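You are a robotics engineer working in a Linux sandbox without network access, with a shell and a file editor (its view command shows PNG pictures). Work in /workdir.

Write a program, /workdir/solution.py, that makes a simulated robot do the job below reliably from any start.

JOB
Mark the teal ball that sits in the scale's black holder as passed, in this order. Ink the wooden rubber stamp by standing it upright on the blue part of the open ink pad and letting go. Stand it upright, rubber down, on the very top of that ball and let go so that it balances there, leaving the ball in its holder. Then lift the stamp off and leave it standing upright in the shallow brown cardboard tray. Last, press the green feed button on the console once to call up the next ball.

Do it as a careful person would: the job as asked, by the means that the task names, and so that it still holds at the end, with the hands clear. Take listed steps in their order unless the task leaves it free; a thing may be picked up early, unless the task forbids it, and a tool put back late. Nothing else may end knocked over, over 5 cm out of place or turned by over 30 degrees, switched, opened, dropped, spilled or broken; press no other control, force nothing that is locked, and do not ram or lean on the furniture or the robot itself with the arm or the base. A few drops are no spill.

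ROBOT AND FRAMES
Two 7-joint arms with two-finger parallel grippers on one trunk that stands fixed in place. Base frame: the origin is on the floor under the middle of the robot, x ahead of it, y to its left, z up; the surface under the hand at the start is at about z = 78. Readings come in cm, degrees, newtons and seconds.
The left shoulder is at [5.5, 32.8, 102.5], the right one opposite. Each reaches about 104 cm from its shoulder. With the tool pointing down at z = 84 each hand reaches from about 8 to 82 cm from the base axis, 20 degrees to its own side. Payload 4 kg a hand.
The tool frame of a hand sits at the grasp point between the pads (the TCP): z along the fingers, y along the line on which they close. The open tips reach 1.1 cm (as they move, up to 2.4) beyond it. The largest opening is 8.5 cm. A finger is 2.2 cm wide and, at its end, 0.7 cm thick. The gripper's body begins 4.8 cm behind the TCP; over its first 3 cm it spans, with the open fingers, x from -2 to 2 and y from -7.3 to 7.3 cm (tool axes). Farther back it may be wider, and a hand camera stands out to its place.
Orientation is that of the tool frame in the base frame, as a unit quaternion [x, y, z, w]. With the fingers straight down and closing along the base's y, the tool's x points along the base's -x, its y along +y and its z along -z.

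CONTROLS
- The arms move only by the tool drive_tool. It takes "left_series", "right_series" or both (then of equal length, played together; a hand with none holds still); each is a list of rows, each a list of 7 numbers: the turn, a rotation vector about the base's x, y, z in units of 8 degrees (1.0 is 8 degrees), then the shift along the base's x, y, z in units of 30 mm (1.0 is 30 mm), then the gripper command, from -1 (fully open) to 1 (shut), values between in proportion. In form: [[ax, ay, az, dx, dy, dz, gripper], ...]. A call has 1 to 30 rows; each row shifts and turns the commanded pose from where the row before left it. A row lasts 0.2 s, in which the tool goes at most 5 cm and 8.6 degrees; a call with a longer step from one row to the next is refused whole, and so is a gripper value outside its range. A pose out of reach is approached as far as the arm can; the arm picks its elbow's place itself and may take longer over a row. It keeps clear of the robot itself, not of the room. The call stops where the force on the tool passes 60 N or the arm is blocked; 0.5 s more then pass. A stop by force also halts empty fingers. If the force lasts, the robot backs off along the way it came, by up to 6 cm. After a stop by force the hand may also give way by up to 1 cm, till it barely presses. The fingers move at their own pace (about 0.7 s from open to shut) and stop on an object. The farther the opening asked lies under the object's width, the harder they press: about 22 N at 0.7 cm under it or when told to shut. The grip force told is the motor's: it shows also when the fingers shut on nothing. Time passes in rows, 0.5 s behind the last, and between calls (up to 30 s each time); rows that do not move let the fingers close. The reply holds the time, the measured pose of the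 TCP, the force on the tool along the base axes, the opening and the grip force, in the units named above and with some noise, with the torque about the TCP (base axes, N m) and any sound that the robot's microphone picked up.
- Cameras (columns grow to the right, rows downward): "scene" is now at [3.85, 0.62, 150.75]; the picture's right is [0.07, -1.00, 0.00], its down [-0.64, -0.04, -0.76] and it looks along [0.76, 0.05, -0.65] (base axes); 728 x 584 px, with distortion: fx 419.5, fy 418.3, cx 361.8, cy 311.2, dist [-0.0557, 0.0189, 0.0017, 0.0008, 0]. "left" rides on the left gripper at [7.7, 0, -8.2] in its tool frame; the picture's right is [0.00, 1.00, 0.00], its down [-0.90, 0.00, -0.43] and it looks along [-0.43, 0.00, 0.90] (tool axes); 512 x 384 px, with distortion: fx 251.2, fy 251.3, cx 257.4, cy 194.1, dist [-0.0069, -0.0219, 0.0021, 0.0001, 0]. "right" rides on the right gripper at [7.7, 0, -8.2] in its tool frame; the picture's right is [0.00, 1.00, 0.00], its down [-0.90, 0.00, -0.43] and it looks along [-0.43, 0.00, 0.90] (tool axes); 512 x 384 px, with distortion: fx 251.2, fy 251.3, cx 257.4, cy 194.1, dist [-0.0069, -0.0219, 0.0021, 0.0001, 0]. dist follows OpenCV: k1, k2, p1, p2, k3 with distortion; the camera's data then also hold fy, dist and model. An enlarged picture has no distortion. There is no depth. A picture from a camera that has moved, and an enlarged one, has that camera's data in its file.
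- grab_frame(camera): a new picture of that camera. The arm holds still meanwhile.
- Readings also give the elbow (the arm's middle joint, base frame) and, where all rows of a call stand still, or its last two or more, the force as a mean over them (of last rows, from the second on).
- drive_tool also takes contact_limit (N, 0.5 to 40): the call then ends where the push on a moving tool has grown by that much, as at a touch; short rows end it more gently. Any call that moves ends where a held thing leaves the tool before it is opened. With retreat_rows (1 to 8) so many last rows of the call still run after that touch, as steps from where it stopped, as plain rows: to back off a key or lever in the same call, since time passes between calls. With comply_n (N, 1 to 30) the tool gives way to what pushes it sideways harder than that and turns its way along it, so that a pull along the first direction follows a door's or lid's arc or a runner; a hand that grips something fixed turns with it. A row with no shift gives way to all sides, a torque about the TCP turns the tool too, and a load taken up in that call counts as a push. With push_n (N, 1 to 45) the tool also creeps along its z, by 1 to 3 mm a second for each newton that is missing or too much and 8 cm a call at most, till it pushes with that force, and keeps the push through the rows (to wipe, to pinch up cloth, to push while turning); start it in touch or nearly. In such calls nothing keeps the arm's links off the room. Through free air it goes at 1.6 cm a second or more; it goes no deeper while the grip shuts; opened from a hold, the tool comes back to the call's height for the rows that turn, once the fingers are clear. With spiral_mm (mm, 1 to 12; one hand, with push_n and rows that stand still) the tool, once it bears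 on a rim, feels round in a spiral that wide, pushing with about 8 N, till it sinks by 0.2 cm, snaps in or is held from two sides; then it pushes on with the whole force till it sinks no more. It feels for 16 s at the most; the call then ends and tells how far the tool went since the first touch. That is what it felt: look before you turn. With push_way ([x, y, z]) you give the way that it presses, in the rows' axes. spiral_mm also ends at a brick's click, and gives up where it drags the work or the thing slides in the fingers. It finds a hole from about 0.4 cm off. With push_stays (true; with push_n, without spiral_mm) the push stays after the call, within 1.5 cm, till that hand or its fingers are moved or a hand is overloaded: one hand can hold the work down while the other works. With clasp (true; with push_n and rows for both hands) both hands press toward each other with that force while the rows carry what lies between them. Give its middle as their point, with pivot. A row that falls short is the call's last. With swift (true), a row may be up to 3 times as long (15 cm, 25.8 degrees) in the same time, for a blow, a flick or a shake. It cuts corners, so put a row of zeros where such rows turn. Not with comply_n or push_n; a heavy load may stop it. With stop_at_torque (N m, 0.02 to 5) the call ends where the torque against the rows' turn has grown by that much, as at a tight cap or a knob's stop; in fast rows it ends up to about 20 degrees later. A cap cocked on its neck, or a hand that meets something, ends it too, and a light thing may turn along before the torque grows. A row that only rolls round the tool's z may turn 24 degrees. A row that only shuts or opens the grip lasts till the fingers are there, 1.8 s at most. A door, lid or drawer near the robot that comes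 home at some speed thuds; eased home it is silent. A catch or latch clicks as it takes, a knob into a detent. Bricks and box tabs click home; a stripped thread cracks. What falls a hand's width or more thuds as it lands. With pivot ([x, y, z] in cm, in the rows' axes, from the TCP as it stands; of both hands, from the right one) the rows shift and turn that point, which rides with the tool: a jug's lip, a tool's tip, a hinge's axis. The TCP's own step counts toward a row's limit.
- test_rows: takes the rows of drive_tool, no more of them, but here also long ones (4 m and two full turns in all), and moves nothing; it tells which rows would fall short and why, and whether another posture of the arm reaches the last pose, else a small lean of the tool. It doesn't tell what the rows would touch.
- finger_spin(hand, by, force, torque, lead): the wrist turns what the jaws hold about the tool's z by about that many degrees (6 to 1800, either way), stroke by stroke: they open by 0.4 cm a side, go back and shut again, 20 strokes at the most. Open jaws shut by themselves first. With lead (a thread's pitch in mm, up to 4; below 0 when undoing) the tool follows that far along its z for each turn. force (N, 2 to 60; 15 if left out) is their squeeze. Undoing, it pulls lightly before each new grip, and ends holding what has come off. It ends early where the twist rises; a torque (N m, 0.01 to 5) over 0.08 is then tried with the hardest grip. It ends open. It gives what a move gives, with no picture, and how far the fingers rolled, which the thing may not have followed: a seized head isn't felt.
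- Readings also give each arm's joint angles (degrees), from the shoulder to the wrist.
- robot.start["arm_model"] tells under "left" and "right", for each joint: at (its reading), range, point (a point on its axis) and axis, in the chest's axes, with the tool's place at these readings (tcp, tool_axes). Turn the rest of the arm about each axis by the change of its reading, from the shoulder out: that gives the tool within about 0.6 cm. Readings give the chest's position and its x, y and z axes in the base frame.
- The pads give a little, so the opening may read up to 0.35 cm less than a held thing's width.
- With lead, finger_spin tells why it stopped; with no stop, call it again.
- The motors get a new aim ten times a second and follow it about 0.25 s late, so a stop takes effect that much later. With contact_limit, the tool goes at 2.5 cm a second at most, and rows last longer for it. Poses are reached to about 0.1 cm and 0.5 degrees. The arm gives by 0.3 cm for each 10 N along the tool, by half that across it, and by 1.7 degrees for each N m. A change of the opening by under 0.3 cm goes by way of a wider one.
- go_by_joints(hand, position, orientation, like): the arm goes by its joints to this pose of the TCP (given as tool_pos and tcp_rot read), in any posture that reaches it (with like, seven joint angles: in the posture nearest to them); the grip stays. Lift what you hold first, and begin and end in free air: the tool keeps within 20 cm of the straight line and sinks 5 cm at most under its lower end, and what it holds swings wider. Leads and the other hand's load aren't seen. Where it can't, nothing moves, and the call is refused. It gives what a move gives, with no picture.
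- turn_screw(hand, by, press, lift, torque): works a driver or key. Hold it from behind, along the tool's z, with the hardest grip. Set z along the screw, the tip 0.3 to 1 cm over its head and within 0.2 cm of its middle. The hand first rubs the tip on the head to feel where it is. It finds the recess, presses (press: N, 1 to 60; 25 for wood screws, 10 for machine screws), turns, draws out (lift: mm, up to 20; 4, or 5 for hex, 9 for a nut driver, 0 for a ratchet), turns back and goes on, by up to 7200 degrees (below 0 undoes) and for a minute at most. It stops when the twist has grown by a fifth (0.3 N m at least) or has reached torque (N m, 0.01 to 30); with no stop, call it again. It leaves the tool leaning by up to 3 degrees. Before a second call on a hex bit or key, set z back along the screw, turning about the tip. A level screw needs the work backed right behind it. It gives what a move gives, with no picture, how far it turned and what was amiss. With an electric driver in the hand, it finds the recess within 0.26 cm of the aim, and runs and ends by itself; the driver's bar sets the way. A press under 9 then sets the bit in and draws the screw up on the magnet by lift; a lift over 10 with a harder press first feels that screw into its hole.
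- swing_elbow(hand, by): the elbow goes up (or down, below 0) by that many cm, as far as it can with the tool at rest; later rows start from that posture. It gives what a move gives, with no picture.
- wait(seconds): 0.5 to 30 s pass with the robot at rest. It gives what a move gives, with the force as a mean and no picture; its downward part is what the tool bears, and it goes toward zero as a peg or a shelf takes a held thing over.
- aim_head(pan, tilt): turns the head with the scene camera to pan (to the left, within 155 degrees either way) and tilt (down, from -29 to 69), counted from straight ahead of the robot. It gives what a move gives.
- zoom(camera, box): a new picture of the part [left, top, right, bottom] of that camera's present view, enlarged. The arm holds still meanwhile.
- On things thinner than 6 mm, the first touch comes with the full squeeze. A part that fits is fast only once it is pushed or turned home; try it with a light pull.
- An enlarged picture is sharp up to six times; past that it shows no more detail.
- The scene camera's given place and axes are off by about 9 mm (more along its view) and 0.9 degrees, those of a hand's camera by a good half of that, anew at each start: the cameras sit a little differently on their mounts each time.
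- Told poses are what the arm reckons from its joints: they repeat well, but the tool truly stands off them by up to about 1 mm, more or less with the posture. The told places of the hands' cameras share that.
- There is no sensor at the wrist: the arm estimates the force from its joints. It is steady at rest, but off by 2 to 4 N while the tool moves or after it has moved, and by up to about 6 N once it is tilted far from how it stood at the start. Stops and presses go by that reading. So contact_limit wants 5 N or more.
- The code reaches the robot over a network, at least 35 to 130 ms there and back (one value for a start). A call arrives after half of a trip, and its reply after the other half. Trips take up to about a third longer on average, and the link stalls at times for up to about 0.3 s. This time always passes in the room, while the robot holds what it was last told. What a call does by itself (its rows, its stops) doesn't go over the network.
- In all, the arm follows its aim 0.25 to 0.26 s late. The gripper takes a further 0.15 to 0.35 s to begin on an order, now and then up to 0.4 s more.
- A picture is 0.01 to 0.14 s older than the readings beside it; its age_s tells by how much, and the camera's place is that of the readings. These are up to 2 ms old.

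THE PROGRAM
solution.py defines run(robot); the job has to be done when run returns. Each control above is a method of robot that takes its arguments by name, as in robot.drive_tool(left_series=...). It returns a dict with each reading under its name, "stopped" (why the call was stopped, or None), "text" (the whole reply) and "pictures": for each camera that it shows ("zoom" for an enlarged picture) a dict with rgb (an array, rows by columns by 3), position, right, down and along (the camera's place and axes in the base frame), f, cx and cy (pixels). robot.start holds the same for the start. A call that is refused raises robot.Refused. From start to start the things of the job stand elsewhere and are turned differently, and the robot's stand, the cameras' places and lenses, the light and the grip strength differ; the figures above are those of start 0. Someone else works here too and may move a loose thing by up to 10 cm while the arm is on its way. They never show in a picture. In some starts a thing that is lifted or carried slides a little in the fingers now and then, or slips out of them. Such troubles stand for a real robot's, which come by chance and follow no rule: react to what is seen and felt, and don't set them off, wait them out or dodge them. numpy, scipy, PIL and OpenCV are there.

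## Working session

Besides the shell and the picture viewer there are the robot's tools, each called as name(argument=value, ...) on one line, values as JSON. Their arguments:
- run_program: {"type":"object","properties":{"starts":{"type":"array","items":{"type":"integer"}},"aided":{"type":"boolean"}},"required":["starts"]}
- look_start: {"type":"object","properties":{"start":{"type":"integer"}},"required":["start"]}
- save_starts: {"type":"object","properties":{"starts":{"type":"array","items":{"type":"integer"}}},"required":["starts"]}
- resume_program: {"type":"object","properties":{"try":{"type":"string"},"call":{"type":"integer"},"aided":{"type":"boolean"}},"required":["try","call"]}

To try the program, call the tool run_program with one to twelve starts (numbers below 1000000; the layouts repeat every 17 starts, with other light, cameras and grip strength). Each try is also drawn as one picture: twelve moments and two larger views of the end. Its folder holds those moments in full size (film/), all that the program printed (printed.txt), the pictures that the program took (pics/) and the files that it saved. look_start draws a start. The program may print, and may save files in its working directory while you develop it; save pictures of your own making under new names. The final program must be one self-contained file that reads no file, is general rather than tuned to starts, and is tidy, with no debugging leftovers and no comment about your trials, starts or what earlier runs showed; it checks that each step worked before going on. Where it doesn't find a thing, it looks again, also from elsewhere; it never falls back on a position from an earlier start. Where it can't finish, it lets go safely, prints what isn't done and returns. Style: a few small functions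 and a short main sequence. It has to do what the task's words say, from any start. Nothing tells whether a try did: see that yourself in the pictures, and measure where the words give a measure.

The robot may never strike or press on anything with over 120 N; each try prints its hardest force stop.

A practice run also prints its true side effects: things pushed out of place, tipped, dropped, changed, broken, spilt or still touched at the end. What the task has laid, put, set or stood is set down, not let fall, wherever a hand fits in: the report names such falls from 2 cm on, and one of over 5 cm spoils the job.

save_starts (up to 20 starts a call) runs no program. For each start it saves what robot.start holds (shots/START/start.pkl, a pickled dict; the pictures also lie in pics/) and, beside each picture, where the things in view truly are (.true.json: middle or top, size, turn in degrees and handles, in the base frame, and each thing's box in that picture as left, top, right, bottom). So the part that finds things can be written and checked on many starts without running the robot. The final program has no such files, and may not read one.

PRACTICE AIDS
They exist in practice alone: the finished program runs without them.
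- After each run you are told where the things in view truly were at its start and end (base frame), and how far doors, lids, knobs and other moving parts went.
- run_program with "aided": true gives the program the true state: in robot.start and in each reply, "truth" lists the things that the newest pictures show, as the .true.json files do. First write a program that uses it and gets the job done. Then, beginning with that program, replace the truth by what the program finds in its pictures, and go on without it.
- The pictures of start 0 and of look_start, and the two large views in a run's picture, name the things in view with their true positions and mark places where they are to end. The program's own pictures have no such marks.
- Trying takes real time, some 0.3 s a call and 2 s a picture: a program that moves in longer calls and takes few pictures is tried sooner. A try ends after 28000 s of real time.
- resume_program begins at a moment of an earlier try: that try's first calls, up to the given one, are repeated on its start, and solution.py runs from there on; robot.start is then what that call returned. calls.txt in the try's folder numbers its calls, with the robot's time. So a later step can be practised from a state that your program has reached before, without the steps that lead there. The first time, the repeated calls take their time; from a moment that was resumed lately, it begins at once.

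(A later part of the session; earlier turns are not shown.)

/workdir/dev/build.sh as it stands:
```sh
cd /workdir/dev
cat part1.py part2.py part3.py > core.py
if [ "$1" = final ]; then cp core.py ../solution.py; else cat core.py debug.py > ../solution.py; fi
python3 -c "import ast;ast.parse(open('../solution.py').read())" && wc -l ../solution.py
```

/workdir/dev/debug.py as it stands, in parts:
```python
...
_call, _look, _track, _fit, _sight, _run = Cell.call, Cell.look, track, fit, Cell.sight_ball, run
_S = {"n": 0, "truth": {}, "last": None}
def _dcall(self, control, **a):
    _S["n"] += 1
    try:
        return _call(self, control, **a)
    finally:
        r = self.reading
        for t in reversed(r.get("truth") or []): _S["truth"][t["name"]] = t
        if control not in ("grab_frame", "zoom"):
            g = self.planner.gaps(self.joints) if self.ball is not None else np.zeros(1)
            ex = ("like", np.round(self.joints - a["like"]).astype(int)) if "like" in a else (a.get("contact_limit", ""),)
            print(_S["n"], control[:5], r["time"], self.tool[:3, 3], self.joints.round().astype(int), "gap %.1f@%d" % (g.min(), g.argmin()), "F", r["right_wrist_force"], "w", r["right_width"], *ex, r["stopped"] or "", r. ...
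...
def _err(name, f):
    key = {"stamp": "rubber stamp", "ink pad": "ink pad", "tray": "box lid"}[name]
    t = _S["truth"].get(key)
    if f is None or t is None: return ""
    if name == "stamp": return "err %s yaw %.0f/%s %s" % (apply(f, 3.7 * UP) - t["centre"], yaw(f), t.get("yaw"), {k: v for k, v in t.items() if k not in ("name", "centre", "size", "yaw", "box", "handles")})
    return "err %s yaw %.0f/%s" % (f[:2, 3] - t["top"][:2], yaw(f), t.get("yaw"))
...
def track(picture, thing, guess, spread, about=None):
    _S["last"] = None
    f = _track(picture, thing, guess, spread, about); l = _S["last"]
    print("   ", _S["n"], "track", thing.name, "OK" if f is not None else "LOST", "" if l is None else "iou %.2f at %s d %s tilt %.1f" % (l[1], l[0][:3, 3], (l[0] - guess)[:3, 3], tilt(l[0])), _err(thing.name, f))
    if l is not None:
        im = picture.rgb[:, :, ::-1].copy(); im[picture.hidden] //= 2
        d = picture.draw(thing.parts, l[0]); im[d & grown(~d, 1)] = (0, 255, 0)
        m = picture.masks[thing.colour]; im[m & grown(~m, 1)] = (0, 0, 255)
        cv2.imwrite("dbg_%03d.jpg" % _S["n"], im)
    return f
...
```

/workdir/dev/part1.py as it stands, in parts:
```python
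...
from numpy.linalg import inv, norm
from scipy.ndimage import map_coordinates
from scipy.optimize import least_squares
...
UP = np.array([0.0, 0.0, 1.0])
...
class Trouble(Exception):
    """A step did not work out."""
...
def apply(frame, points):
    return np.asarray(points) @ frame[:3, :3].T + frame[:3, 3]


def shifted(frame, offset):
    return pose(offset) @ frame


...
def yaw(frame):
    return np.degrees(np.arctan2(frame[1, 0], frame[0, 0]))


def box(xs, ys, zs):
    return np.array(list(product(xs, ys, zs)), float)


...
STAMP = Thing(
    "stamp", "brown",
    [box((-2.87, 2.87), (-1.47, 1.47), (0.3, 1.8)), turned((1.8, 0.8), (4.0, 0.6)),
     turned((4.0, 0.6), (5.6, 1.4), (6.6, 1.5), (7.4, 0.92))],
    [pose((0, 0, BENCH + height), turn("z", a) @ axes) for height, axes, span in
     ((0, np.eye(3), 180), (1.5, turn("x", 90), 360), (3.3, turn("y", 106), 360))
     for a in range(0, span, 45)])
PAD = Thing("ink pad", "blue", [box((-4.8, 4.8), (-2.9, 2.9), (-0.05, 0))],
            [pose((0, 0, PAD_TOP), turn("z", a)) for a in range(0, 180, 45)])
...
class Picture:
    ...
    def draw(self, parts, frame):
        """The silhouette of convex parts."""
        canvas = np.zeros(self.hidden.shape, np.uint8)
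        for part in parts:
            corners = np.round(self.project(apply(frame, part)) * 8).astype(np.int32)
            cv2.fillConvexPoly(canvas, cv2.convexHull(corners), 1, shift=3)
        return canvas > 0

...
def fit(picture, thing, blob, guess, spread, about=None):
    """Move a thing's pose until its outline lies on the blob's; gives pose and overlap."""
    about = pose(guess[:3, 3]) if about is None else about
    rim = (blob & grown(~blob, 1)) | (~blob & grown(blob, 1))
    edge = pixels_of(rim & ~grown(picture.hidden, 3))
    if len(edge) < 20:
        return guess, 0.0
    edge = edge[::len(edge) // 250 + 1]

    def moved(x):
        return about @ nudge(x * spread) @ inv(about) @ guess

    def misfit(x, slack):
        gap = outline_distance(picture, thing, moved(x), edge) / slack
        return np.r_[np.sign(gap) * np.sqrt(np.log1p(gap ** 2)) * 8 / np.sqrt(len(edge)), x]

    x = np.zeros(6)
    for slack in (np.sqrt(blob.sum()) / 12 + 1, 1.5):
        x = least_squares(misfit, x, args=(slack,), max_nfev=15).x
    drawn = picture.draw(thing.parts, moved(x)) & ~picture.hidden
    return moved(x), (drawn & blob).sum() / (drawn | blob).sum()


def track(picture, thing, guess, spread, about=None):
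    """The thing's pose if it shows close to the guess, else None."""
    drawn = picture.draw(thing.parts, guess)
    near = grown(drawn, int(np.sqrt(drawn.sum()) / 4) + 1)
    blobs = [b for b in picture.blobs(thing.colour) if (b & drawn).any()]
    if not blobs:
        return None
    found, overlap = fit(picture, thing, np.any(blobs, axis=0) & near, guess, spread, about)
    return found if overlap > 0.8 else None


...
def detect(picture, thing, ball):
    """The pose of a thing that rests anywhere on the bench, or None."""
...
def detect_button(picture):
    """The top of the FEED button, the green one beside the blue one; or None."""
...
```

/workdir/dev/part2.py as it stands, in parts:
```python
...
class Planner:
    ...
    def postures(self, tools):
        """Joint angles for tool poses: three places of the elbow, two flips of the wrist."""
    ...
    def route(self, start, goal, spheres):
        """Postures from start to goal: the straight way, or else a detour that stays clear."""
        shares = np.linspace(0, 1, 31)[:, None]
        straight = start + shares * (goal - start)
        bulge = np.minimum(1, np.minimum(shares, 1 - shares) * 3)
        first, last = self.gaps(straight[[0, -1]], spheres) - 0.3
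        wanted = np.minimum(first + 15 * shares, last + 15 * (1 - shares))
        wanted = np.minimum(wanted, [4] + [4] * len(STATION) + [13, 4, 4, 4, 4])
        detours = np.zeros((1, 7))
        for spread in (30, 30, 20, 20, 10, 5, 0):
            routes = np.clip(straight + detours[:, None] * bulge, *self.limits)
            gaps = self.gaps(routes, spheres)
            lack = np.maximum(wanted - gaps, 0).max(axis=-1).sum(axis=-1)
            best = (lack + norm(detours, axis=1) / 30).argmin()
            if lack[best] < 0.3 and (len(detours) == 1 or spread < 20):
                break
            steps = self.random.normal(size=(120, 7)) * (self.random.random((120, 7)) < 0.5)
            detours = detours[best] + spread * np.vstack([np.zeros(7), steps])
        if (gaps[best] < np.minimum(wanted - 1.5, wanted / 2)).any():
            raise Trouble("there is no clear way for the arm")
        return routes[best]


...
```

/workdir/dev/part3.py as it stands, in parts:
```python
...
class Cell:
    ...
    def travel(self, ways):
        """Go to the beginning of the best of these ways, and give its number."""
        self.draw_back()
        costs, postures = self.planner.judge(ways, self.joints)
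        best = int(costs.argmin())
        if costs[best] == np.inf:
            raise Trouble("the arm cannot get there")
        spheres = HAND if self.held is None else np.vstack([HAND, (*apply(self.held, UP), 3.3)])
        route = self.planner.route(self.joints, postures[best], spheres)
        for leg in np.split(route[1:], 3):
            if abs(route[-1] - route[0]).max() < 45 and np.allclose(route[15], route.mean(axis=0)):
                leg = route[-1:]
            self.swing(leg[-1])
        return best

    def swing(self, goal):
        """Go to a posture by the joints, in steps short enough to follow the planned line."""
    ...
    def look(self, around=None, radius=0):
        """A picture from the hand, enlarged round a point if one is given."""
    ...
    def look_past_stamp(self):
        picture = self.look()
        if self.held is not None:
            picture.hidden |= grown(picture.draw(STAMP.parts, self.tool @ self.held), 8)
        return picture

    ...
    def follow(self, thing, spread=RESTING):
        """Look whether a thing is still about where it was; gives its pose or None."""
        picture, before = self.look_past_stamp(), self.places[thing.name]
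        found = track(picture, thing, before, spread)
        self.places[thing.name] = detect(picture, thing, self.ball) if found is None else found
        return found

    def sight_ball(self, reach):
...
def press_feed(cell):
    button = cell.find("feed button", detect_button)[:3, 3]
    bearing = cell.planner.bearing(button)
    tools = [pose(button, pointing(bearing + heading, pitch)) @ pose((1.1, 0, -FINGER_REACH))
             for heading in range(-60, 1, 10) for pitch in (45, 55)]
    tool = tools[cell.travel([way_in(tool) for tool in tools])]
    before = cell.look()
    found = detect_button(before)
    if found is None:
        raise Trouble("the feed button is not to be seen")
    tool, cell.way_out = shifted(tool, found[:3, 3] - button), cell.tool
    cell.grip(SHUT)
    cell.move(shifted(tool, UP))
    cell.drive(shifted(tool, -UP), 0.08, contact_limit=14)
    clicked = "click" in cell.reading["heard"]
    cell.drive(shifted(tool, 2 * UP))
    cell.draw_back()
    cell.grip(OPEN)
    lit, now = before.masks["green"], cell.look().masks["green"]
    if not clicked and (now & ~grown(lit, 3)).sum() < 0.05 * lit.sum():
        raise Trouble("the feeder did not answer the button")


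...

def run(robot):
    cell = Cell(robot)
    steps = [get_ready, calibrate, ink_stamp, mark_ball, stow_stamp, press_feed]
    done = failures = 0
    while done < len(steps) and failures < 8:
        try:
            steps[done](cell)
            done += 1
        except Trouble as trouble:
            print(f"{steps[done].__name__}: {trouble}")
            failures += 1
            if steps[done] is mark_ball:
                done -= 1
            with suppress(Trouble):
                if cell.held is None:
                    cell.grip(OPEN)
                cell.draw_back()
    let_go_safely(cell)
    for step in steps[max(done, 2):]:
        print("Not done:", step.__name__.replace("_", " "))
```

View /workdir/dev/a.png

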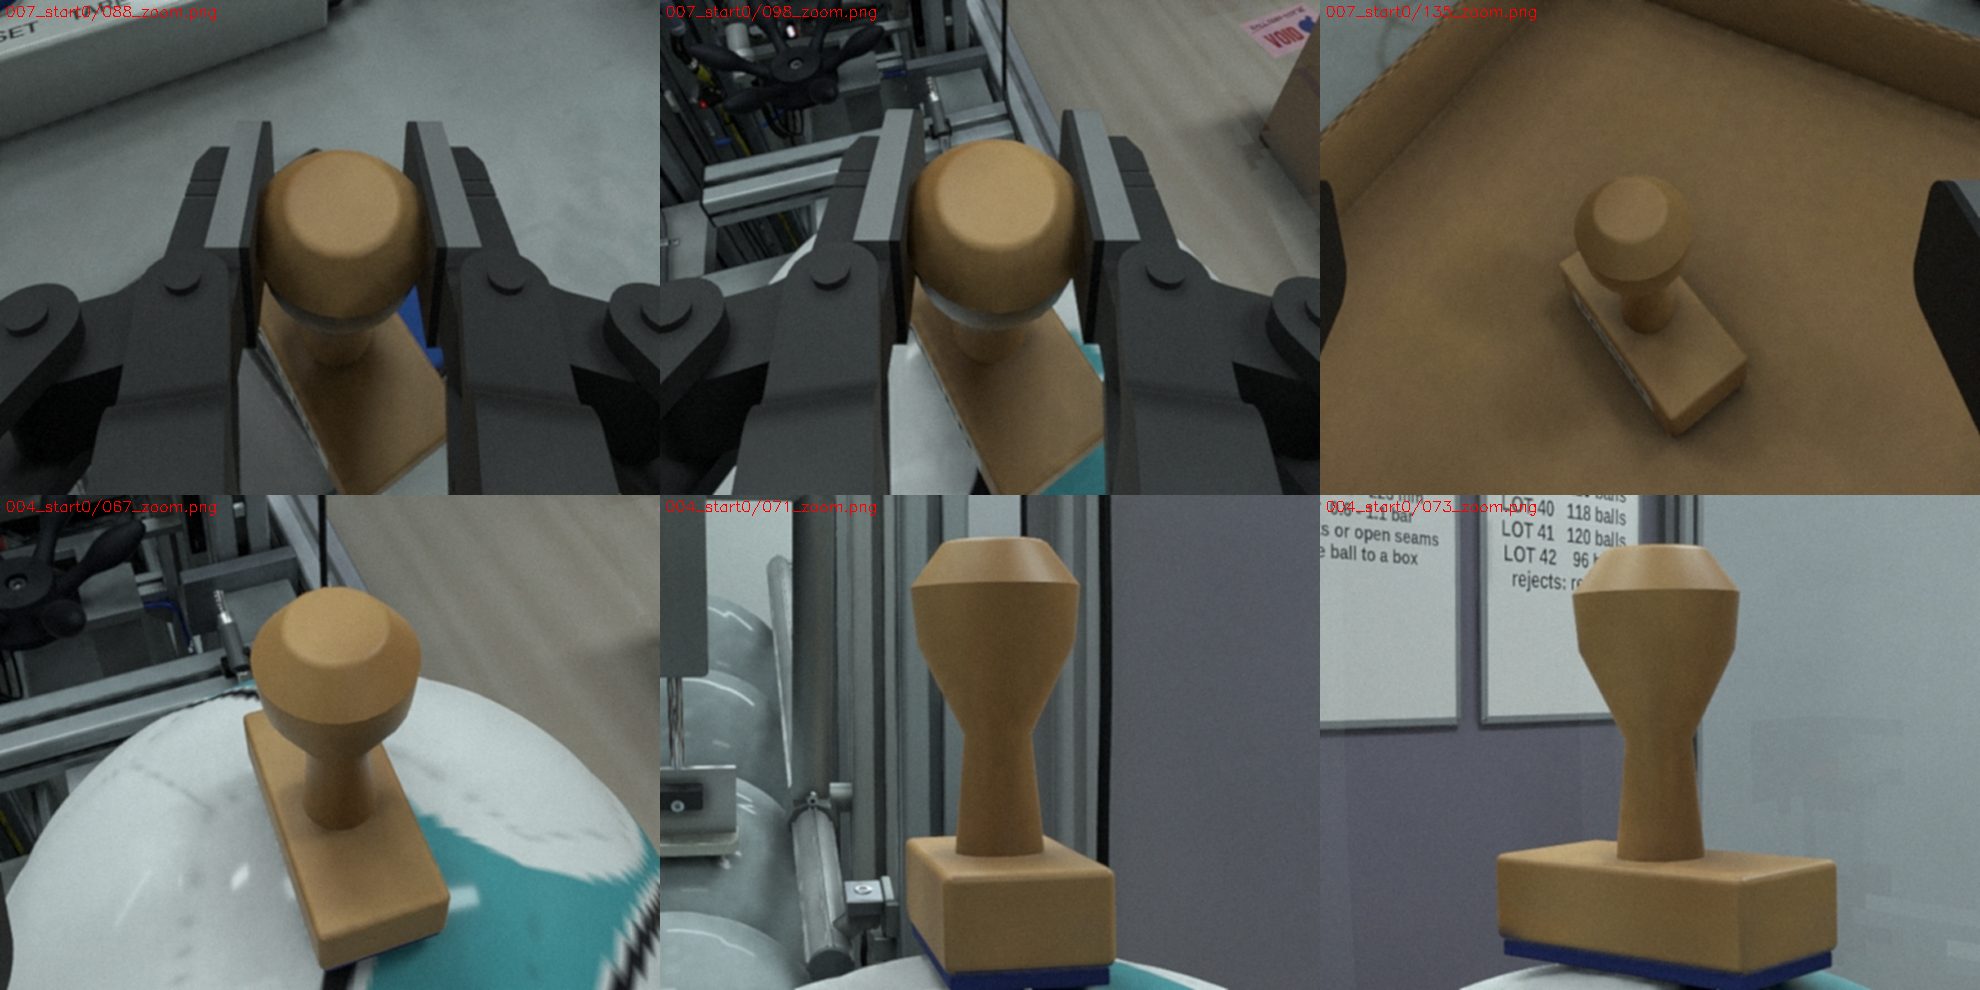

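```bash
cd /workdir/dev && python3 - <<'E'
s=open('part1.py').read()
s=s.replace("box((-4.8, 4.8), (-2.9, 2.9), (-0.05, 0))","box((-5.2, 5.2), (-3.3, 3.3), (-0.05, 0))")
s=s.replace('''    found, overlap = fit(picture, thing, np.any(blobs, axis=0) & near, guess, spread, about)''','''    blob = binary_fill_holes(np.any(blobs, axis=0)) & near
    found, overlap = fit(picture, thing, blob, guess, spread, about)''')
s=s.replace("from scipy.ndimage import map_coordinates","from scipy.ndimage import binary_fill_holes, map_coordinates")
s=s.replace('''    drawn = picture.draw(thing.parts, moved(x)) & ~picture.hidden
    return moved(x), (drawn & blob).sum() / (drawn | blob).sum()''','''    drawn = picture.draw(thing.parts, moved(x))[~picture.hidden]
    blob = blob[~picture.hidden]
    return moved(x), (drawn & blob).sum() / (drawn | blob).sum()''')
open('part1.py','w').write(s)
s=open('part2.py').read()
s=s.replace("        return routes[best]\n","        return routes[best, [10, 20, 30] if detours[best].any() else [30]]\n")
open('part2.py','w').write(s)
s=open('part3.py').read()
a=s.index("        route = self.planner.route(");b=s.index("        return best")
s=s[:a]+'''        for posture in self.planner.route(self.joints, postures[best], spheres):
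            self.swing(posture)
'''+s[b:]
s=s.replace('''    found = detect_button(before)
    if found is None:
        raise Trouble("the feed button is not to be seen")
    tool, cell.way_out = shifted(tool, found[:3, 3] - button), cell.tool
''','''    found = detect_button(before)
    if found is not None:
        tool = shifted(tool, found[:3, 3] - button)
    cell.way_out = cell.tool
''')
s=s.replace('''        picture, before = self.look_past_stamp(), self.places[thing.name]
        found = track(picture, thing, before, spread)
        self.places[thing.name] = detect(picture, thing, self.ball) if found is None else found
        return found
''','''        before = self.places[thing.name]
        picture = self.look(apply(before, 4 * UP), 6) if thing is STAMP else self.look_past_stamp()
        self.places[thing.name] = track(picture, thing, before, spread)
        return self.places[thing.name]
''')
open('part3.py','w').write(s)
s=open('debug.py').read()
s=s.replace('''    if l is not None:
        im =''','''    import pickle, zlib
    open("trk_%03d.pkz" % _S["n"], "wb").write(zlib.compress(pickle.dumps(dict(rgb=picture.rgb, lens=picture.lens, pose=picture.pose, hidden=picture.hidden, cast=_S.get("cast"), guess=guess, spread=spread, about=about, thing=thing.name, truth=dict(_S["truth"]), tool=_S.get("tool"), found=f)), 1))
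    if l is not None:
        im =''').replace('''        r = self.reading
''','''        r = self.reading; _S["tool"] = self.tool; _S["cast"] = self.casts["right"]
''').replace("return \"err %s yaw %.0f/%s %s\" % (apply(f, 3.7 * UP) - t[\"centre\"], yaw(f), t.get(\"yaw\"), {k: v for k, v in t.items() if k not in (\"name\", \"centre\", \"size\", \"yaw\", \"box\", \"handles\")})","return \"err %s yaw %.0f/%s tilt %s\" % (apply(f, 3.7 * UP) - t[\"centre\"], yaw(f), t.get(\"yaw\"), t.get(\"tilt\"))")
s=s.replace('''def run(robot):
    t = _time.process_time()
    _run(robot)
    print("cpu %.0f" % (_time.process_time() - t))''','''def run(robot):
    import io, sys
    t = _time.process_time(); out = sys.stdout; sys.stdout = buf = io.StringIO()
    try:
        _run(robot)
    finally:
        sys.stdout = out; open("log.txt", "w").write(buf.getvalue())
        print("\\n".join(l[:150] for l in buf.getvalue().splitlines() if l and not l[0].isdigit() and l[0] != " "))
        print("cpu %.0f" % (_time.process_time() - t))''')
open('debug.py','w').write(s)
E
sh build.sh
```

```text
935 ../solution.py
```

run_program(starts=[1,3,9,6,15], aided=true)

```text
start 1: the program ran to its end; ended at 280 s after 173 calls; force stops 0; side effects: none; picture: runs/008_start1/film.png
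truly, at the start (base frame, cm): rubber stamp middle [38.4, -13.9, 81.7], turned -35.0 degrees; ink pad top [44.2, 4.9, 79.4], turned -175.0 degrees; soccer ball middle [69.8, -16.9, 113.0], turned -90.0 degrees; box lid top [47.8, 25.2, 78.4], turned 90.0 degrees; feed button middle [65.8, 18.5, 83.9], slid to -0.0 (shut 0.0, open 0.4); scale ball holder middle [69.9, -16.9, 100.5], slid to 0.06 (shut -0.1, open 0.4); box lid middle [47.8, 25.2, 80.0], turned 90.0 degrees; main switch middle [66.6, 25.5, 84.5], turned to 90.0 degrees (shut 0.0, open 90.0); air valve lever middle [69.1, 37.0, 84.0], turned to 90.0 degrees (shut 0.0, open 90.0); ink pad middle [44.5, 1.3, 78.8], turned -175.0 degrees; emergency stop middle [72.9, 0.5, 85.9], slid to 0.0 (shut 0.0, open 0.8); calibrate button middle [65.8, 4.4, 83.9], slid to -0.0 (shut 0.0, open 0.4); index card middle [43.0, -48.0, 78.1], turned -87.0 degrees
truly, at the end (base frame, cm): rubber stamp middle [47.8, 25.4, 82.1], turned -109.0 degrees; ink pad top [44.2, 4.9, 79.4], turned -175.0 degrees; soccer ball middle [69.8, -16.9, 113.0], turned -90.0 degrees; box lid top [47.8, 25.2, 78.4], turned 91.0 degrees; feed button middle [65.8, 18.5, 83.9], slid to -0.0 (shut 0.0, open 0.4); reset button middle [65.8, 13.8, 83.9], slid to -0.0 (shut 0.0, open 0.4); main switch middle [66.6, 25.5, 84.5], turned to 90.0 degrees (shut 0.0, open 90.0); tare button middle [65.8, 9.1, 83.9], slid to -0.0 (shut 0.0, open 0.4); calibrate button middle [65.8, 4.4, 83.9], slid to -0.0 (shut 0.0, open 0.4); emergency stop middle [72.9, 0.5, 85.9], slid to 0.0 (shut 0.0, open 0.8); air valve lever middle [69.1, 37.0, 84.0], turned to 90.0 degrees (shut 0.0, open 90.0); box lid middle [47.8, 25.2, 80.0], turned 91.0 degrees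; ink pad middle [44.5, 1.3, 78.8], turned -175.0 degrees; ball stand middle [90.0, 22.0, 79.4], turned -90.0 degrees; test weight middle [81.0, 40.1, 80.9], turned -90.0 degrees; scale ball holder middle [69.9, -16.9, 100.5], slid to 0.06 (shut -0.1, open 0.4)
truly, parts that move: feed button slides from 0 (shut) to 4 (open) mm: -0 at the start, -0 to 4 on the way, -0 at the end; scale ball holder slides from -1 (shut) to 4 (open) mm: 0.6 at the start, 0.6 to 0.8 on the way, 0.6 at the end; main switch turns from 0 (shut) to 90 (open) degrees: 90 at the start, 90 to 90 on the way, 90 at the end; air valve lever turns from 0 (shut) to 90 (open) degrees: 90 at the start, 90 to 90 on the way, 90 at the end; emergency stop slides from 0 (shut) to 8 (open) mm: 0 at the start, 0 to 0 on the way, 0 at the end; calibrate button slides from 0 (shut) to 4 (open) mm: -0 at the start, -0 to -0 on the way, -0 at the end; tare button slides from 0 (shut) to 4 (open) mm: -0 at the start, -0 to -0 on the way, -0 at the end; reset button slides from 0 (shut) to 4 (open) mm: -0 at the start, -0 to -0 on the way, -0 at the end
mark_ball: the stamp slipped out of the fingers
cpu 10

start 3: the program ran to its end; ended at 132 s after 88 calls; force stops 0; side effects: stamp tipped; picture: runs/008_start3/film.png
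truly, at the start (base frame, cm): rubber stamp middle [46.6, -24.5, 81.7], turned 81.0 degrees; ink pad top [48.9, -8.3, 79.4], turned -24.0 degrees; soccer ball middle [74.8, -26.9, 113.0], turned -90.0 degrees; box lid top [49.0, 33.7, 78.4], turned -102.0 degrees; feed button middle [70.8, 8.5, 83.9], slid to -0.0 (shut 0.0, open 0.4); scale ball holder middle [74.9, -26.9, 100.5], slid to 0.06 (shut -0.1, open 0.4); box lid middle [49.0, 33.7, 80.0], turned -102.0 degrees; ink pad middle [50.3, -5.0, 78.8], turned -24.0 degrees; calibrate button middle [70.8, -5.6, 83.9], slid to -0.0 (shut 0.0, open 0.4); emergency stop middle [77.9, -9.5, 85.9], slid to 0.0 (shut 0.0, open 0.8); tare button middle [70.8, -0.9, 83.9], slid to -0.0 (shut 0.0, open 0.4)
truly, at the end (base frame, cm): rubber stamp middle [61.7, -11.1, 79.5], turned -96.0 degrees; ink pad top [51.2, -11.0, 79.4], turned -27.0 degrees; soccer ball middle [74.8, -26.9, 113.0], turned -90.0 degrees; box lid top [49.0, 33.7, 78.4], turned -102.0 degrees; feed button middle [70.8, 8.5, 83.9], slid to -0.0 (shut 0.0, open 0.4); ink pad middle [52.9, -7.8, 78.8], turned -27.0 degrees; calibrate button middle [70.8, -5.6, 83.9], slid to -0.0 (shut 0.0, open 0.4); tare button middle [70.8, -0.9, 83.9], slid to -0.0 (shut 0.0, open 0.4); reset button middle [70.8, 3.8, 83.9], slid to -0.0 (shut 0.0, open 0.4); emergency stop middle [77.9, -9.5, 85.9], slid to 0.0 (shut 0.0, open 0.8); scale ball holder middle [74.9, -26.9, 100.5], slid to 0.06 (shut -0.1, open 0.4); main switch middle [71.6, 15.5, 84.5], turned to 90.0 degrees (shut 0.0, open 90.0)
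truly, parts that move: feed button slides from 0 (shut) to 4 (open) mm: -0 at the start, -0 to -0 on the way, -0 at the end; scale ball holder slides from -1 (shut) to 4 (open) mm: 0.6 at the start, 0.6 to 0.6 on the way, 0.6 at the end; calibrate button slides from 0 (shut) to 4 (open) mm: -0 at the start, -0 to -0 on the way, -0 at the end; emergency stop slides from 0 (shut) to 8 (open) mm: 0 at the start, 0 to 0 on the way, 0 at the end; tare button slides from 0 (shut) to 4 (open) mm: -0 at the start, -0 to -0 on the way, -0 at the end; reset button slides from 0 (shut) to 4 (open) mm: -0 at the start, -0 to -0 on the way, -0 at the end; main switch turns from 0 (shut) to 90 (open) degrees: 90 at the start, 90 to 90 on the way, 90 at the end; air valve lever turns from 0 (shut) to 90 (open) degrees: 90 at the start, 90 to 90 on the way, 90 at the end
mark_ball: the stamp slipped out of the fingers
ink_stamp: the arm cannot get there
ink_stamp: the arm cannot get there
ink_stamp: the arm cannot get there
ink_stamp: the arm cannot get there
ink_stamp: the arm cannot get there
ink_stamp: the arm cannot get there
ink_stamp: the arm cannot get there
Not done: ink stamp
Not done: mark ball
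Not done: stow stamp
Not done: press feed
cpu 9

start 9: the program ran to its end; ended at 206 s after 125 calls; force stops 0; side effects: none; picture: runs/008_start9/film.png
truly, at the start (base frame, cm): rubber stamp middle [34.8, -14.7, 81.7], turned -23.0 degrees; ink pad top [56.1, -12.4, 79.4], turned 20.0 degrees; soccer ball middle [69.8, -16.9, 113.0], turned -90.0 degrees; box lid top [47.5, 30.5, 78.4], turned -84.0 degrees; feed button middle [65.8, 18.5, 83.9], slid to -0.0 (shut 0.0, open 0.4); scale ball holder middle [69.9, -16.9, 100.5], slid to 0.06 (shut -0.1, open 0.4); box lid middle [47.5, 30.5, 80.0], turned -84.0 degrees; ink pad middle [54.9, -9.0, 78.8], turned 20.0 degrees; main switch middle [66.6, 25.5, 84.5], turned to 90.0 degrees (shut 0.0, open 90.0); air valve lever middle [69.1, 37.0, 84.0], turned to 90.0 degrees (shut 0.0, open 90.0); emergency stop middle [72.9, 0.5, 85.9], slid to 0.0 (shut 0.0, open 0.8); calibrate button middle [65.8, 4.4, 83.9], slid to -0.0 (shut 0.0, open 0.4); index card middle [43.0, -48.0, 78.1], turned -87.0 degrees
truly, at the end (base frame, cm): rubber stamp middle [47.4, 30.4, 82.1], turned 67.0 degrees; ink pad top [56.1, -12.4, 79.4], turned 20.0 degrees; soccer ball middle [69.8, -16.9, 113.0], turned -90.0 degrees; box lid top [47.4, 30.4, 78.4], turned -84.0 degrees; feed button middle [65.8, 18.5, 83.9], slid to -0.0 (shut 0.0, open 0.4); reset button middle [65.8, 13.8, 83.9], slid to -0.0 (shut 0.0, open 0.4); main switch middle [66.6, 25.5, 84.5], turned to 90.0 degrees (shut 0.0, open 90.0); tare button middle [65.8, 9.1, 83.9], slid to -0.0 (shut 0.0, open 0.4); calibrate button middle [65.8, 4.4, 83.9], slid to -0.0 (shut 0.0, open 0.4); emergency stop middle [72.9, 0.5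, 85.9], slid to 0.0 (shut 0.0, open 0.8); air valve lever middle [69.1, 37.0, 84.0], turned to 90.0 degrees (shut 0.0, open 90.0); box lid middle [47.4, 30.4, 80.0], turned -84.0 degrees; test weight middle [81.0, 33.8, 80.9], turned -90.0 degrees; ball stand middle [90.0, 22.0, 79.4], turned -90.0 degrees; pressure gauge middle [65.0, 45.2, 79.1], turned -90.0 degrees; ink pad middle [54.9, -9.0, 78.8], turned 20.0 degrees
truly, parts that move: feed button slides from 0 (shut) to 4 (open) mm: -0 at the start, -0 to 4 on the way, -0 at the end; scale ball holder slides from -1 (shut) to 4 (open) mm: 0.6 at the start, 0.6 to 0.6 on the way, 0.6 at the end; main switch turns from 0 (shut) to 90 (open) degrees: 90 at the start, 90 to 90 on the way, 90 at the end; air valve lever turns from 0 (shut) to 90 (open) degrees: 90 at the start, 90 to 90 on the way, 90 at the end; emergency stop slides from 0 (shut) to 8 (open) mm: 0 at the start, 0 to 0 on the way, 0 at the end; calibrate button slides from 0 (shut) to 4 (open) mm: -0 at the start, -0 to -0 on the way, -0 at the end; tare button slides from 0 (shut) to 4 (open) mm: -0 at the start, -0 to -0 on the way, -0 at the end; reset button slides from 0 (shut) to 4 (open) mm: -0 at the start, -0 to -0 on the way, -0 at the end

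cpu 9

start 6: the program ran to its end; ended at 134 s after 86 calls; force stops 0; side effects: stamp tipped; picture: runs/008_start6/film.png
truly, at the start (base frame, cm): rubber stamp middle [35.5, -6.1, 81.7], turned -175.0 degrees; ink pad top [45.5, -4.0, 79.4], turned -68.0 degrees; soccer ball middle [69.8, -21.9, 113.0], turned -90.0 degrees; box lid top [44.7, 36.3, 78.4], turned 110.0 degrees; feed button middle [65.8, 13.5, 83.9], slid to -0.0 (shut 0.0, open 0.4); scale ball holder middle [69.9, -21.9, 100.5], slid to 0.06 (shut -0.1, open 0.4); box lid middle [44.7, 36.3, 80.0], turned 110.0 degrees; ink pad middle [48.9, -2.6, 78.8], turned -68.0 degrees; calibrate button middle [65.8, -0.6, 83.9], slid to -0.0 (shut 0.0, open 0.4); emergency stop middle [72.9, -4.5, 85.9], slid to 0.0 (shut 0.0, open 0.8); main switch middle [66.6, 20.5, 84.5], turned to 90.0 degrees (shut 0.0, open 90.0); air valve lever middle [69.1, 32.0, 84.0], turned to 90.0 degrees (shut 0.0, open 90.0); tare button middle [65.8, 4.1, 83.9], slid to -0.0 (shut 0.0, open 0.4)
truly, at the end (base frame, cm): rubber stamp middle [56.3, -13.6, 79.5], turned 23.0 degrees; ink pad top [45.5, -4.0, 79.4], turned -68.0 degrees; soccer ball middle [69.8, -21.9, 113.0], turned -90.0 degrees; box lid top [44.7, 36.3, 78.4], turned 110.0 degrees; feed button middle [65.8, 13.5, 83.9], slid to -0.0 (shut 0.0, open 0.4); ink pad middle [48.9, -2.6, 78.8], turned -68.0 degrees; scale ball holder middle [69.9, -21.9, 100.5], slid to 0.06 (shut -0.1, open 0.4); calibrate button middle [65.8, -0.6, 83.9], slid to -0.0 (shut 0.0, open 0.4); tare button middle [65.8, 4.1, 83.9], slid to -0.0 (shut 0.0, open 0.4); reset button middle [65.8, 8.8, 83.9], slid to -0.0 (shut 0.0, open 0.4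); emergency stop middle [72.9, -4.5, 85.9], slid to 0.0 (shut 0.0, open 0.8)
truly, parts that move: feed button slides from 0 (shut) to 4 (open) mm: -0 at the start, -0 to -0 on the way, -0 at the end; scale ball holder slides from -1 (shut) to 4 (open) mm: 0.6 at the start, 0.6 to 0.6 on the way, 0.6 at the end; calibrate button slides from 0 (shut) to 4 (open) mm: -0 at the start, -0 to -0 on the way, -0 at the end; emergency stop slides from 0 (shut) to 8 (open) mm: 0 at the start, 0 to 0 on the way, 0 at the end; main switch turns from 0 (shut) to 90 (open) degrees: 90 at the start, 90 to 90 on the way, 90 at the end; air valve lever turns from 0 (shut) to 90 (open) degrees: 90 at the start, 90 to 90 on the way, 90 at the end; tare button slides from 0 (shut) to 4 (open) mm: -0 at the start, -0 to -0 on the way, -0 at the end; reset button slides from 0 (shut) to 4 (open) mm: -0 at the start, -0 to -0 on the way, -0 at the end
mark_ball: the stamp slipped out of the fingers
ink_stamp: the arm cannot get there
ink_stamp: the arm cannot get there
ink_stamp: the arm cannot get there
ink_stamp: the arm cannot get there
ink_stamp: the arm cannot get there
ink_stamp: the arm cannot get there
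ink_stamp: the arm cannot get there
Not done: ink stamp
Not done: mark ball
Not done: stow stamp
Not done: press feed
cpu 13

start 15: the program ran to its end; ended at 214 s after 147 calls; force stops 0; side effects: stamp tipped; picture: runs/008_start15/film.png
truly, at the start (base frame, cm): rubber stamp middle [48.6, -27.8, 81.7], turned 92.0 degrees; ink pad top [56.6, -13.2, 79.4], turned -13.0 degrees; soccer ball middle [74.8, -21.9, 113.0], turned -90.0 degrees; box lid top [48.1, 28.5, 78.4], turned 89.0 degrees; feed button middle [70.8, 13.5, 83.9], slid to -0.0 (shut 0.0, open 0.4); scale ball holder middle [74.9, -21.9, 100.5], slid to 0.06 (shut -0.1, open 0.4); box lid middle [48.1, 28.5, 80.0], turned 89.0 degrees; ink pad middle [57.4, -9.7, 78.8], turned -13.0 degrees; calibrate button middle [70.8, -0.6, 83.9], slid to -0.0 (shut 0.0, open 0.4); emergency stop middle [77.9, -4.5, 85.9], slid to 0.0 (shut 0.0, open 0.8)
truly, at the end (base frame, cm): rubber stamp middle [53.1, -27.4, 79.5], turned -158.0 degrees; ink pad top [56.5, -13.2, 79.4], turned -13.0 degrees; soccer ball middle [74.8, -21.9, 113.0], turned -90.0 degrees; box lid top [48.1, 28.5, 78.4], turned 89.0 degrees; feed button middle [70.8, 13.5, 83.9], slid to -0.0 (shut 0.0, open 0.4); ink pad middle [57.4, -9.7, 78.8], turned -13.0 degrees; scale ball holder middle [74.9, -21.9, 100.5], slid to 0.06 (shut -0.1, open 0.4); calibrate button middle [70.8, -0.6, 83.9], slid to -0.0 (shut 0.0, open 0.4); tare button middle [70.8, 4.1, 83.9], slid to -0.0 (shut 0.0, open 0.4); emergency stop middle [77.9, -4.5, 85.9], slid to 0.0 (shut 0.0, open 0.8); reset button middle [70.8, 8.8, 83.9], slid to -0.0 (shut 0.0, open 0.4)
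truly, parts that move: feed button slides from 0 (shut) to 4 (open) mm: -0 at the start, -0 to -0 on the way, -0 at the end; scale ball holder slides from -1 (shut) to 4 (open) mm: 0.6 at the start, 0.6 to 0.6 on the way, 0.6 at the end; calibrate button slides from 0 (shut) to 4 (open) mm: -0 at the start, -0 to -0 on the way, -0 at the end; emergency stop slides from 0 (shut) to 8 (open) mm: 0 at the start, 0 to 0 on the way, 0 at the end; tare button slides from 0 (shut) to 4 (open) mm: -0 at the start, -0 to -0 on the way, -0 at the end; reset button slides from 0 (shut) to 4 (open) mm: -0 at the start, -0 to -0 on the way, -0 at the end; main switch turns from 0 (shut) to 90 (open) degrees: 90 at the start, 90 to 90 on the way, 90 at the end; air valve lever turns from 0 (shut) to 90 (open) degrees: 90 at the start, 90 to 90 on the way, 90 at the end
ink_stamp: the stamp slipped out of the fingers
ink_stamp: the stamp is not to be seen
ink_stamp: the stamp is not to be seen
ink_stamp: the stamp is not to be seen
ink_stamp: the stamp is not to be seen
ink_stamp: the stamp is not to be seen
ink_stamp: the stamp is not to be seen
ink_stamp: the stamp is not to be seen
Not done: ink stamp
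Not done: mark ball
Not done: stow stamp
Not done: press feed
cpu 85
```

```bash
cd /workdir; for s in 1 3 6 15; do echo == $s; grep -n -B9 -A3 "slipped" runs/008_start$s/log.txt | cut -c1-330; done
```

```text
== 1
59-61 drive 97.4 [42.13  5.18 88.66] [ 61  51 -25 107 -92 -83  26] gap 8.4@9 F [-2.2, 0.7, 2.1] w 8.53 15  
60-    62 track stamp OK iou 0.96 at [44.19  4.82 79.37] d [ 0.01 -0.02 -0.01] tilt 0.1 err [ 0.09 -0.07 -0.03] yaw -175/4.0 tilt 0
61-63 drive 99.7 [44.1   4.86 85.29] [ 60  54 -23 107 -88 -80  23] gap 5.8@8 F [-2.4, 0.9, 1.8] w 8.53 15  
62-    64 track stamp OK iou 0.96 at [44.13  4.83 79.4 ] d [-0.05  0.01  0.03] tilt 0.1 err [ 0.04 -0.06 -0.  ] yaw -175/4.0 tilt 0
63-65 drive 101.8 [44.09  4.88 85.3 ] [ 60  54 -23 107 -88 -80  23] gap 5.8@8 F [-2.5, 1.0, 2.2] w 2.92   
64-66 drive 102.9 [44.15  4.81 86.85] [ 59  53 -25 107 -89 -81  24] gap 7.3@8 F [-2.4, 2.0, -1.5] w 2.92 15  
65-67 drive 104.7 [38.93  5.88 93.79] [ 64  45 -28 106 -98 -86  31] gap 6.1@9 F [1.3, 1.5, 1.3] w 2.92   
66-    68 track stamp OK iou 0.99 at [38.94  5.75 87.92] d [-0.04 -0.04  0.03] tilt 1.4 err [ 0.07 -0.07  0.01] yaw -176/3.0 tilt 1
67-69 go_by 107.0 [ 51.29  -1.46 106.22] [  59   30   -9   98 -106  -75   58] gap 5.1@10 F [-3.3, 1.0, -0.5] w 0.0 like [ 0  0 -1  0  0  0  0]  
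68:mark_ball: the stamp slipped out of the fingers
69-70 drive 108.8 [ 51.31  -1.47 106.24] [  59   30   -9   98 -106  -75   58] gap 5.1@10 F [-3.5, 1.2, -0.1] w 8.53   
70-    71 detect stamp [ 60.57 -14.89  79.5 ] tilt 90 err [ 0.07 -0.1  -0.  ] yaw -93/-93.0 tilt 89
71-72 go_by 113.0 [ 53.01   6.82 126.76] [ 56  14  -8 106 -70 -57  50] gap 7.6@10 F [-0.5, -1.9, -2.2] w 8.53 like [0 0 1 0 0 0 0]  
== 3
53-    55 track stamp OK iou 0.95 at [48.95 -8.36 79.42] d [0.06 0.02 0.02] tilt 0.1 err [ 0.05 -0.16  0.02] yaw 147/149.0 tilt 0
54-56 drive 84.0 [48.9  -8.36 85.29] [  64   60    1   93 -116  -80   26] gap 5.8@8 F [-3.8, 2.9, 3.1] w 8.48 15  
55-    57 track stamp OK iou 0.95 at [48.92 -8.35 79.44] d [-0.03  0.    0.02] tilt 0.2 err [ 0.03 -0.15  0.04] yaw 149/149.0 tilt 0
56-58 drive 86.2 [48.88 -8.33 85.32] [  64   60    1   93 -116  -80   27] gap 5.8@8 F [-2.5, 1.6, 2.5] w 2.92   
57-59 drive 87.4 [48.9  -8.34 86.84] [  64   58    1   93 -117  -81   28] gap 7.3@8 F [-5.5, 1.8, 2.7] w 2.92 15  
58-60 drive 89.1 [44.93 -4.23 93.55] [  68   52   -1   89 -121  -90   35] gap 9.1@9 F [-1.8, 1.9, 0.4] w 2.92   
59-    61 track stamp OK iou 0.97 at [44.93 -4.1  86.75] d [-0.03  0.14 -0.92] tilt 3.8 err [ 0.17 -0.21 -0.26] yaw 148/148.0 tilt 2
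60-62 go_by 91.8 [ 54.83  -6.93 110.54] [  48   32  -16   84 -110  -88   63] gap 9.2@10 F [-3.5, 2.5, 0.7] w 2.92 like [0 0 0 0 0 0 0]  
61-63 go_by 94.4 [ 56.91 -17.21 134.97] [  28   12  -29   79 -100  -85   92] gap 12.2@10 F [-2.7, 2.5, 0.8] w 0.0 like [1 0 1 0 0 0 0] stopped (right hand): the held thing left the tool; the commanded pose is now the measured one thud
62:mark_ball: the stamp slipped out of the fingers
63-64 drive 96.2 [ 56.9  -17.22 134.97] [  28   12  -29   79 -100  -85   92] gap 12.2@10 F [-3.3, 1.6, 0.7] w 8.48   
64-    65 detect stamp None 
65-    66 detect stamp [61.6  -9.12 79.5 ] tilt 90 err [-0.45  0.72 -0.  ] yaw -73/-74.0 tilt 89
== 6
53-55 drive 84.1 [44.47 -2.72 88.69] [  70   54    1   88 -125  -82   35] gap 8.8@9 F [-1.2, -0.5, -1.5] w 8.53 15  
54-    56 track stamp OK iou 0.95 at [45.85 -4.17 79.38] d [-0.   -0.06 -0.01] tilt 0.0 err [ 0.15 -0.07 -0.02] yaw -58/121.0 tilt 0
55-57 drive 86.4 [45.83 -4.15 85.34] [  68   56    2   91 -123  -78   31] gap 5.8@8 F [-0.9, 0.5, -2.4] w 8.53 15  
56-    58 track stamp OK iou 0.96 at [45.77 -4.15 79.4 ] d [-0.08  0.02  0.02] tilt 0.1 err [ 0.07 -0.06  0.  ] yaw -59/121.0 tilt 0
57-59 drive 88.6 [45.82 -4.13 85.36] [  68   56    1   91 -123  -78   31] gap 5.8@8 F [-1.3, -0.5, -2.9] w 2.91   
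58-60 drive 89.8 [45.81 -4.07 86.82] [  68   55    1   91 -123  -79   32] gap 7.3@8 F [-0.7, 0.7, -4.1] w 2.91 15  
59-61 drive 91.6 [42.   -0.49 93.89] [  72   49    0   85 -127  -88   40] gap 6.6@11 F [0.0, -0.1, -3.8] w 2.91   
60-    62 track stamp OK iou 0.98 at [41.93 -0.48 87.54] d [ 0.04  0.06 -0.39] tilt 2.5 err [ 0.25 -0.18 -0.36] yaw -59/121.0 tilt 1
61-63 go_by 94.1 [ 48.03 -16.13 109.13] [  58   31    7   84 -132  -95   69] gap 5.5@10 F [0.2, -1.2, -2.5] w 0.0 like [-2  0 -3  0  1 -1 -1]  thud
62:mark_ball: the stamp slipped out of the fingers
63-64 drive 96.1 [ 48.01 -16.09 109.12] [  58   31    7   84 -132  -95   69] gap 5.5@10 F [-1.2, -0.6, -2.5] w 8.53   
64-    65 detect stamp None 
65-    66 detect stamp None 
== 15
30-32 drive 49.2 [ 48.6  -27.76  83.98] [  32   48   -1   95 -140  -71   32] gap 4.5@8 F [-0.3, 0.2, 0.7] w 2.92   
31-33 drive 50.4 [ 48.64 -27.73  85.44] [  32   46   -2   95 -140  -72   34] gap 5.9@8 F [-1.3, -0.1, -1.1] w 2.92 15  
32-34 drive 52.2 [ 48.6  -23.99  93.21] [  34   41   -3   86 -144  -85   40] gap 9.6@1 F [-0.4, -0.9, -0.5] w 2.92   
33-    35 track stamp OK iou 0.97 at [ 48.71 -24.04  87.38] d [ 0.12 -0.03  0.11] tilt 0.8 err [0.09 0.01 0.18] yaw 91/92.0 tilt 1
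34-36 go_by 54.1 [ 49.39 -20.04 100.71] [  37   20   -4  101 -139  -66   45] gap 10.7@1 F [-2.5, 0.1, -0.3] w 2.92 like [-2  0 -2  0  1  0 -1]  
35-37 go_by 55.5 [ 50.43 -16.3  101.57] [  42   16   -3  109 -128  -54   52] gap 10.7@4 F [-1.6, -1.3, -2.2] w 2.92 like [-2  0 -2  0  1  0  0]  
36-38 go_by 57.1 [ 52.9  -11.67  94.42] [  47   28   -2  112 -112  -48   58] gap 8.8@10 F [-4.2, -0.4, -1.8] w 2.92 like [-1  0 -2  0  1 -1 -1]  
37-    39 track ink pad OK iou 0.96 at [ 56.56 -13.11  79.4 ] d [-0.07  0.14 -0.  ] tilt 0.0 err [-0.04  0.09] yaw -15/-13.0
38-40 drive 59.2 [ 54.19 -12.27  91.96] [  46   31    0  112 -109  -46   54] gap 9.5@4 F [-3.2, -0.1, -1.0] w 0.0 15 stopped in row 4 (right hand): the held thing left the tool; the commanded pose is now the measured one thud
39:ink_stamp: the stamp slipped out of the fingers
40-41 drive 61.0 [ 54.2  -12.28  91.96] [  46   31    0  112 -109  -46   54] gap 9.5@4 F [-3.0, 0.6, -0.7] w 8.49   
41-42 drive 61.9 [ 52.83 -11.52  94.45] [  47   28   -2  110 -114  -50   59] gap 8.9@10 F [-2.3, -0.7, -2.3] w 8.49   
42-    43 detect stamp None 
```

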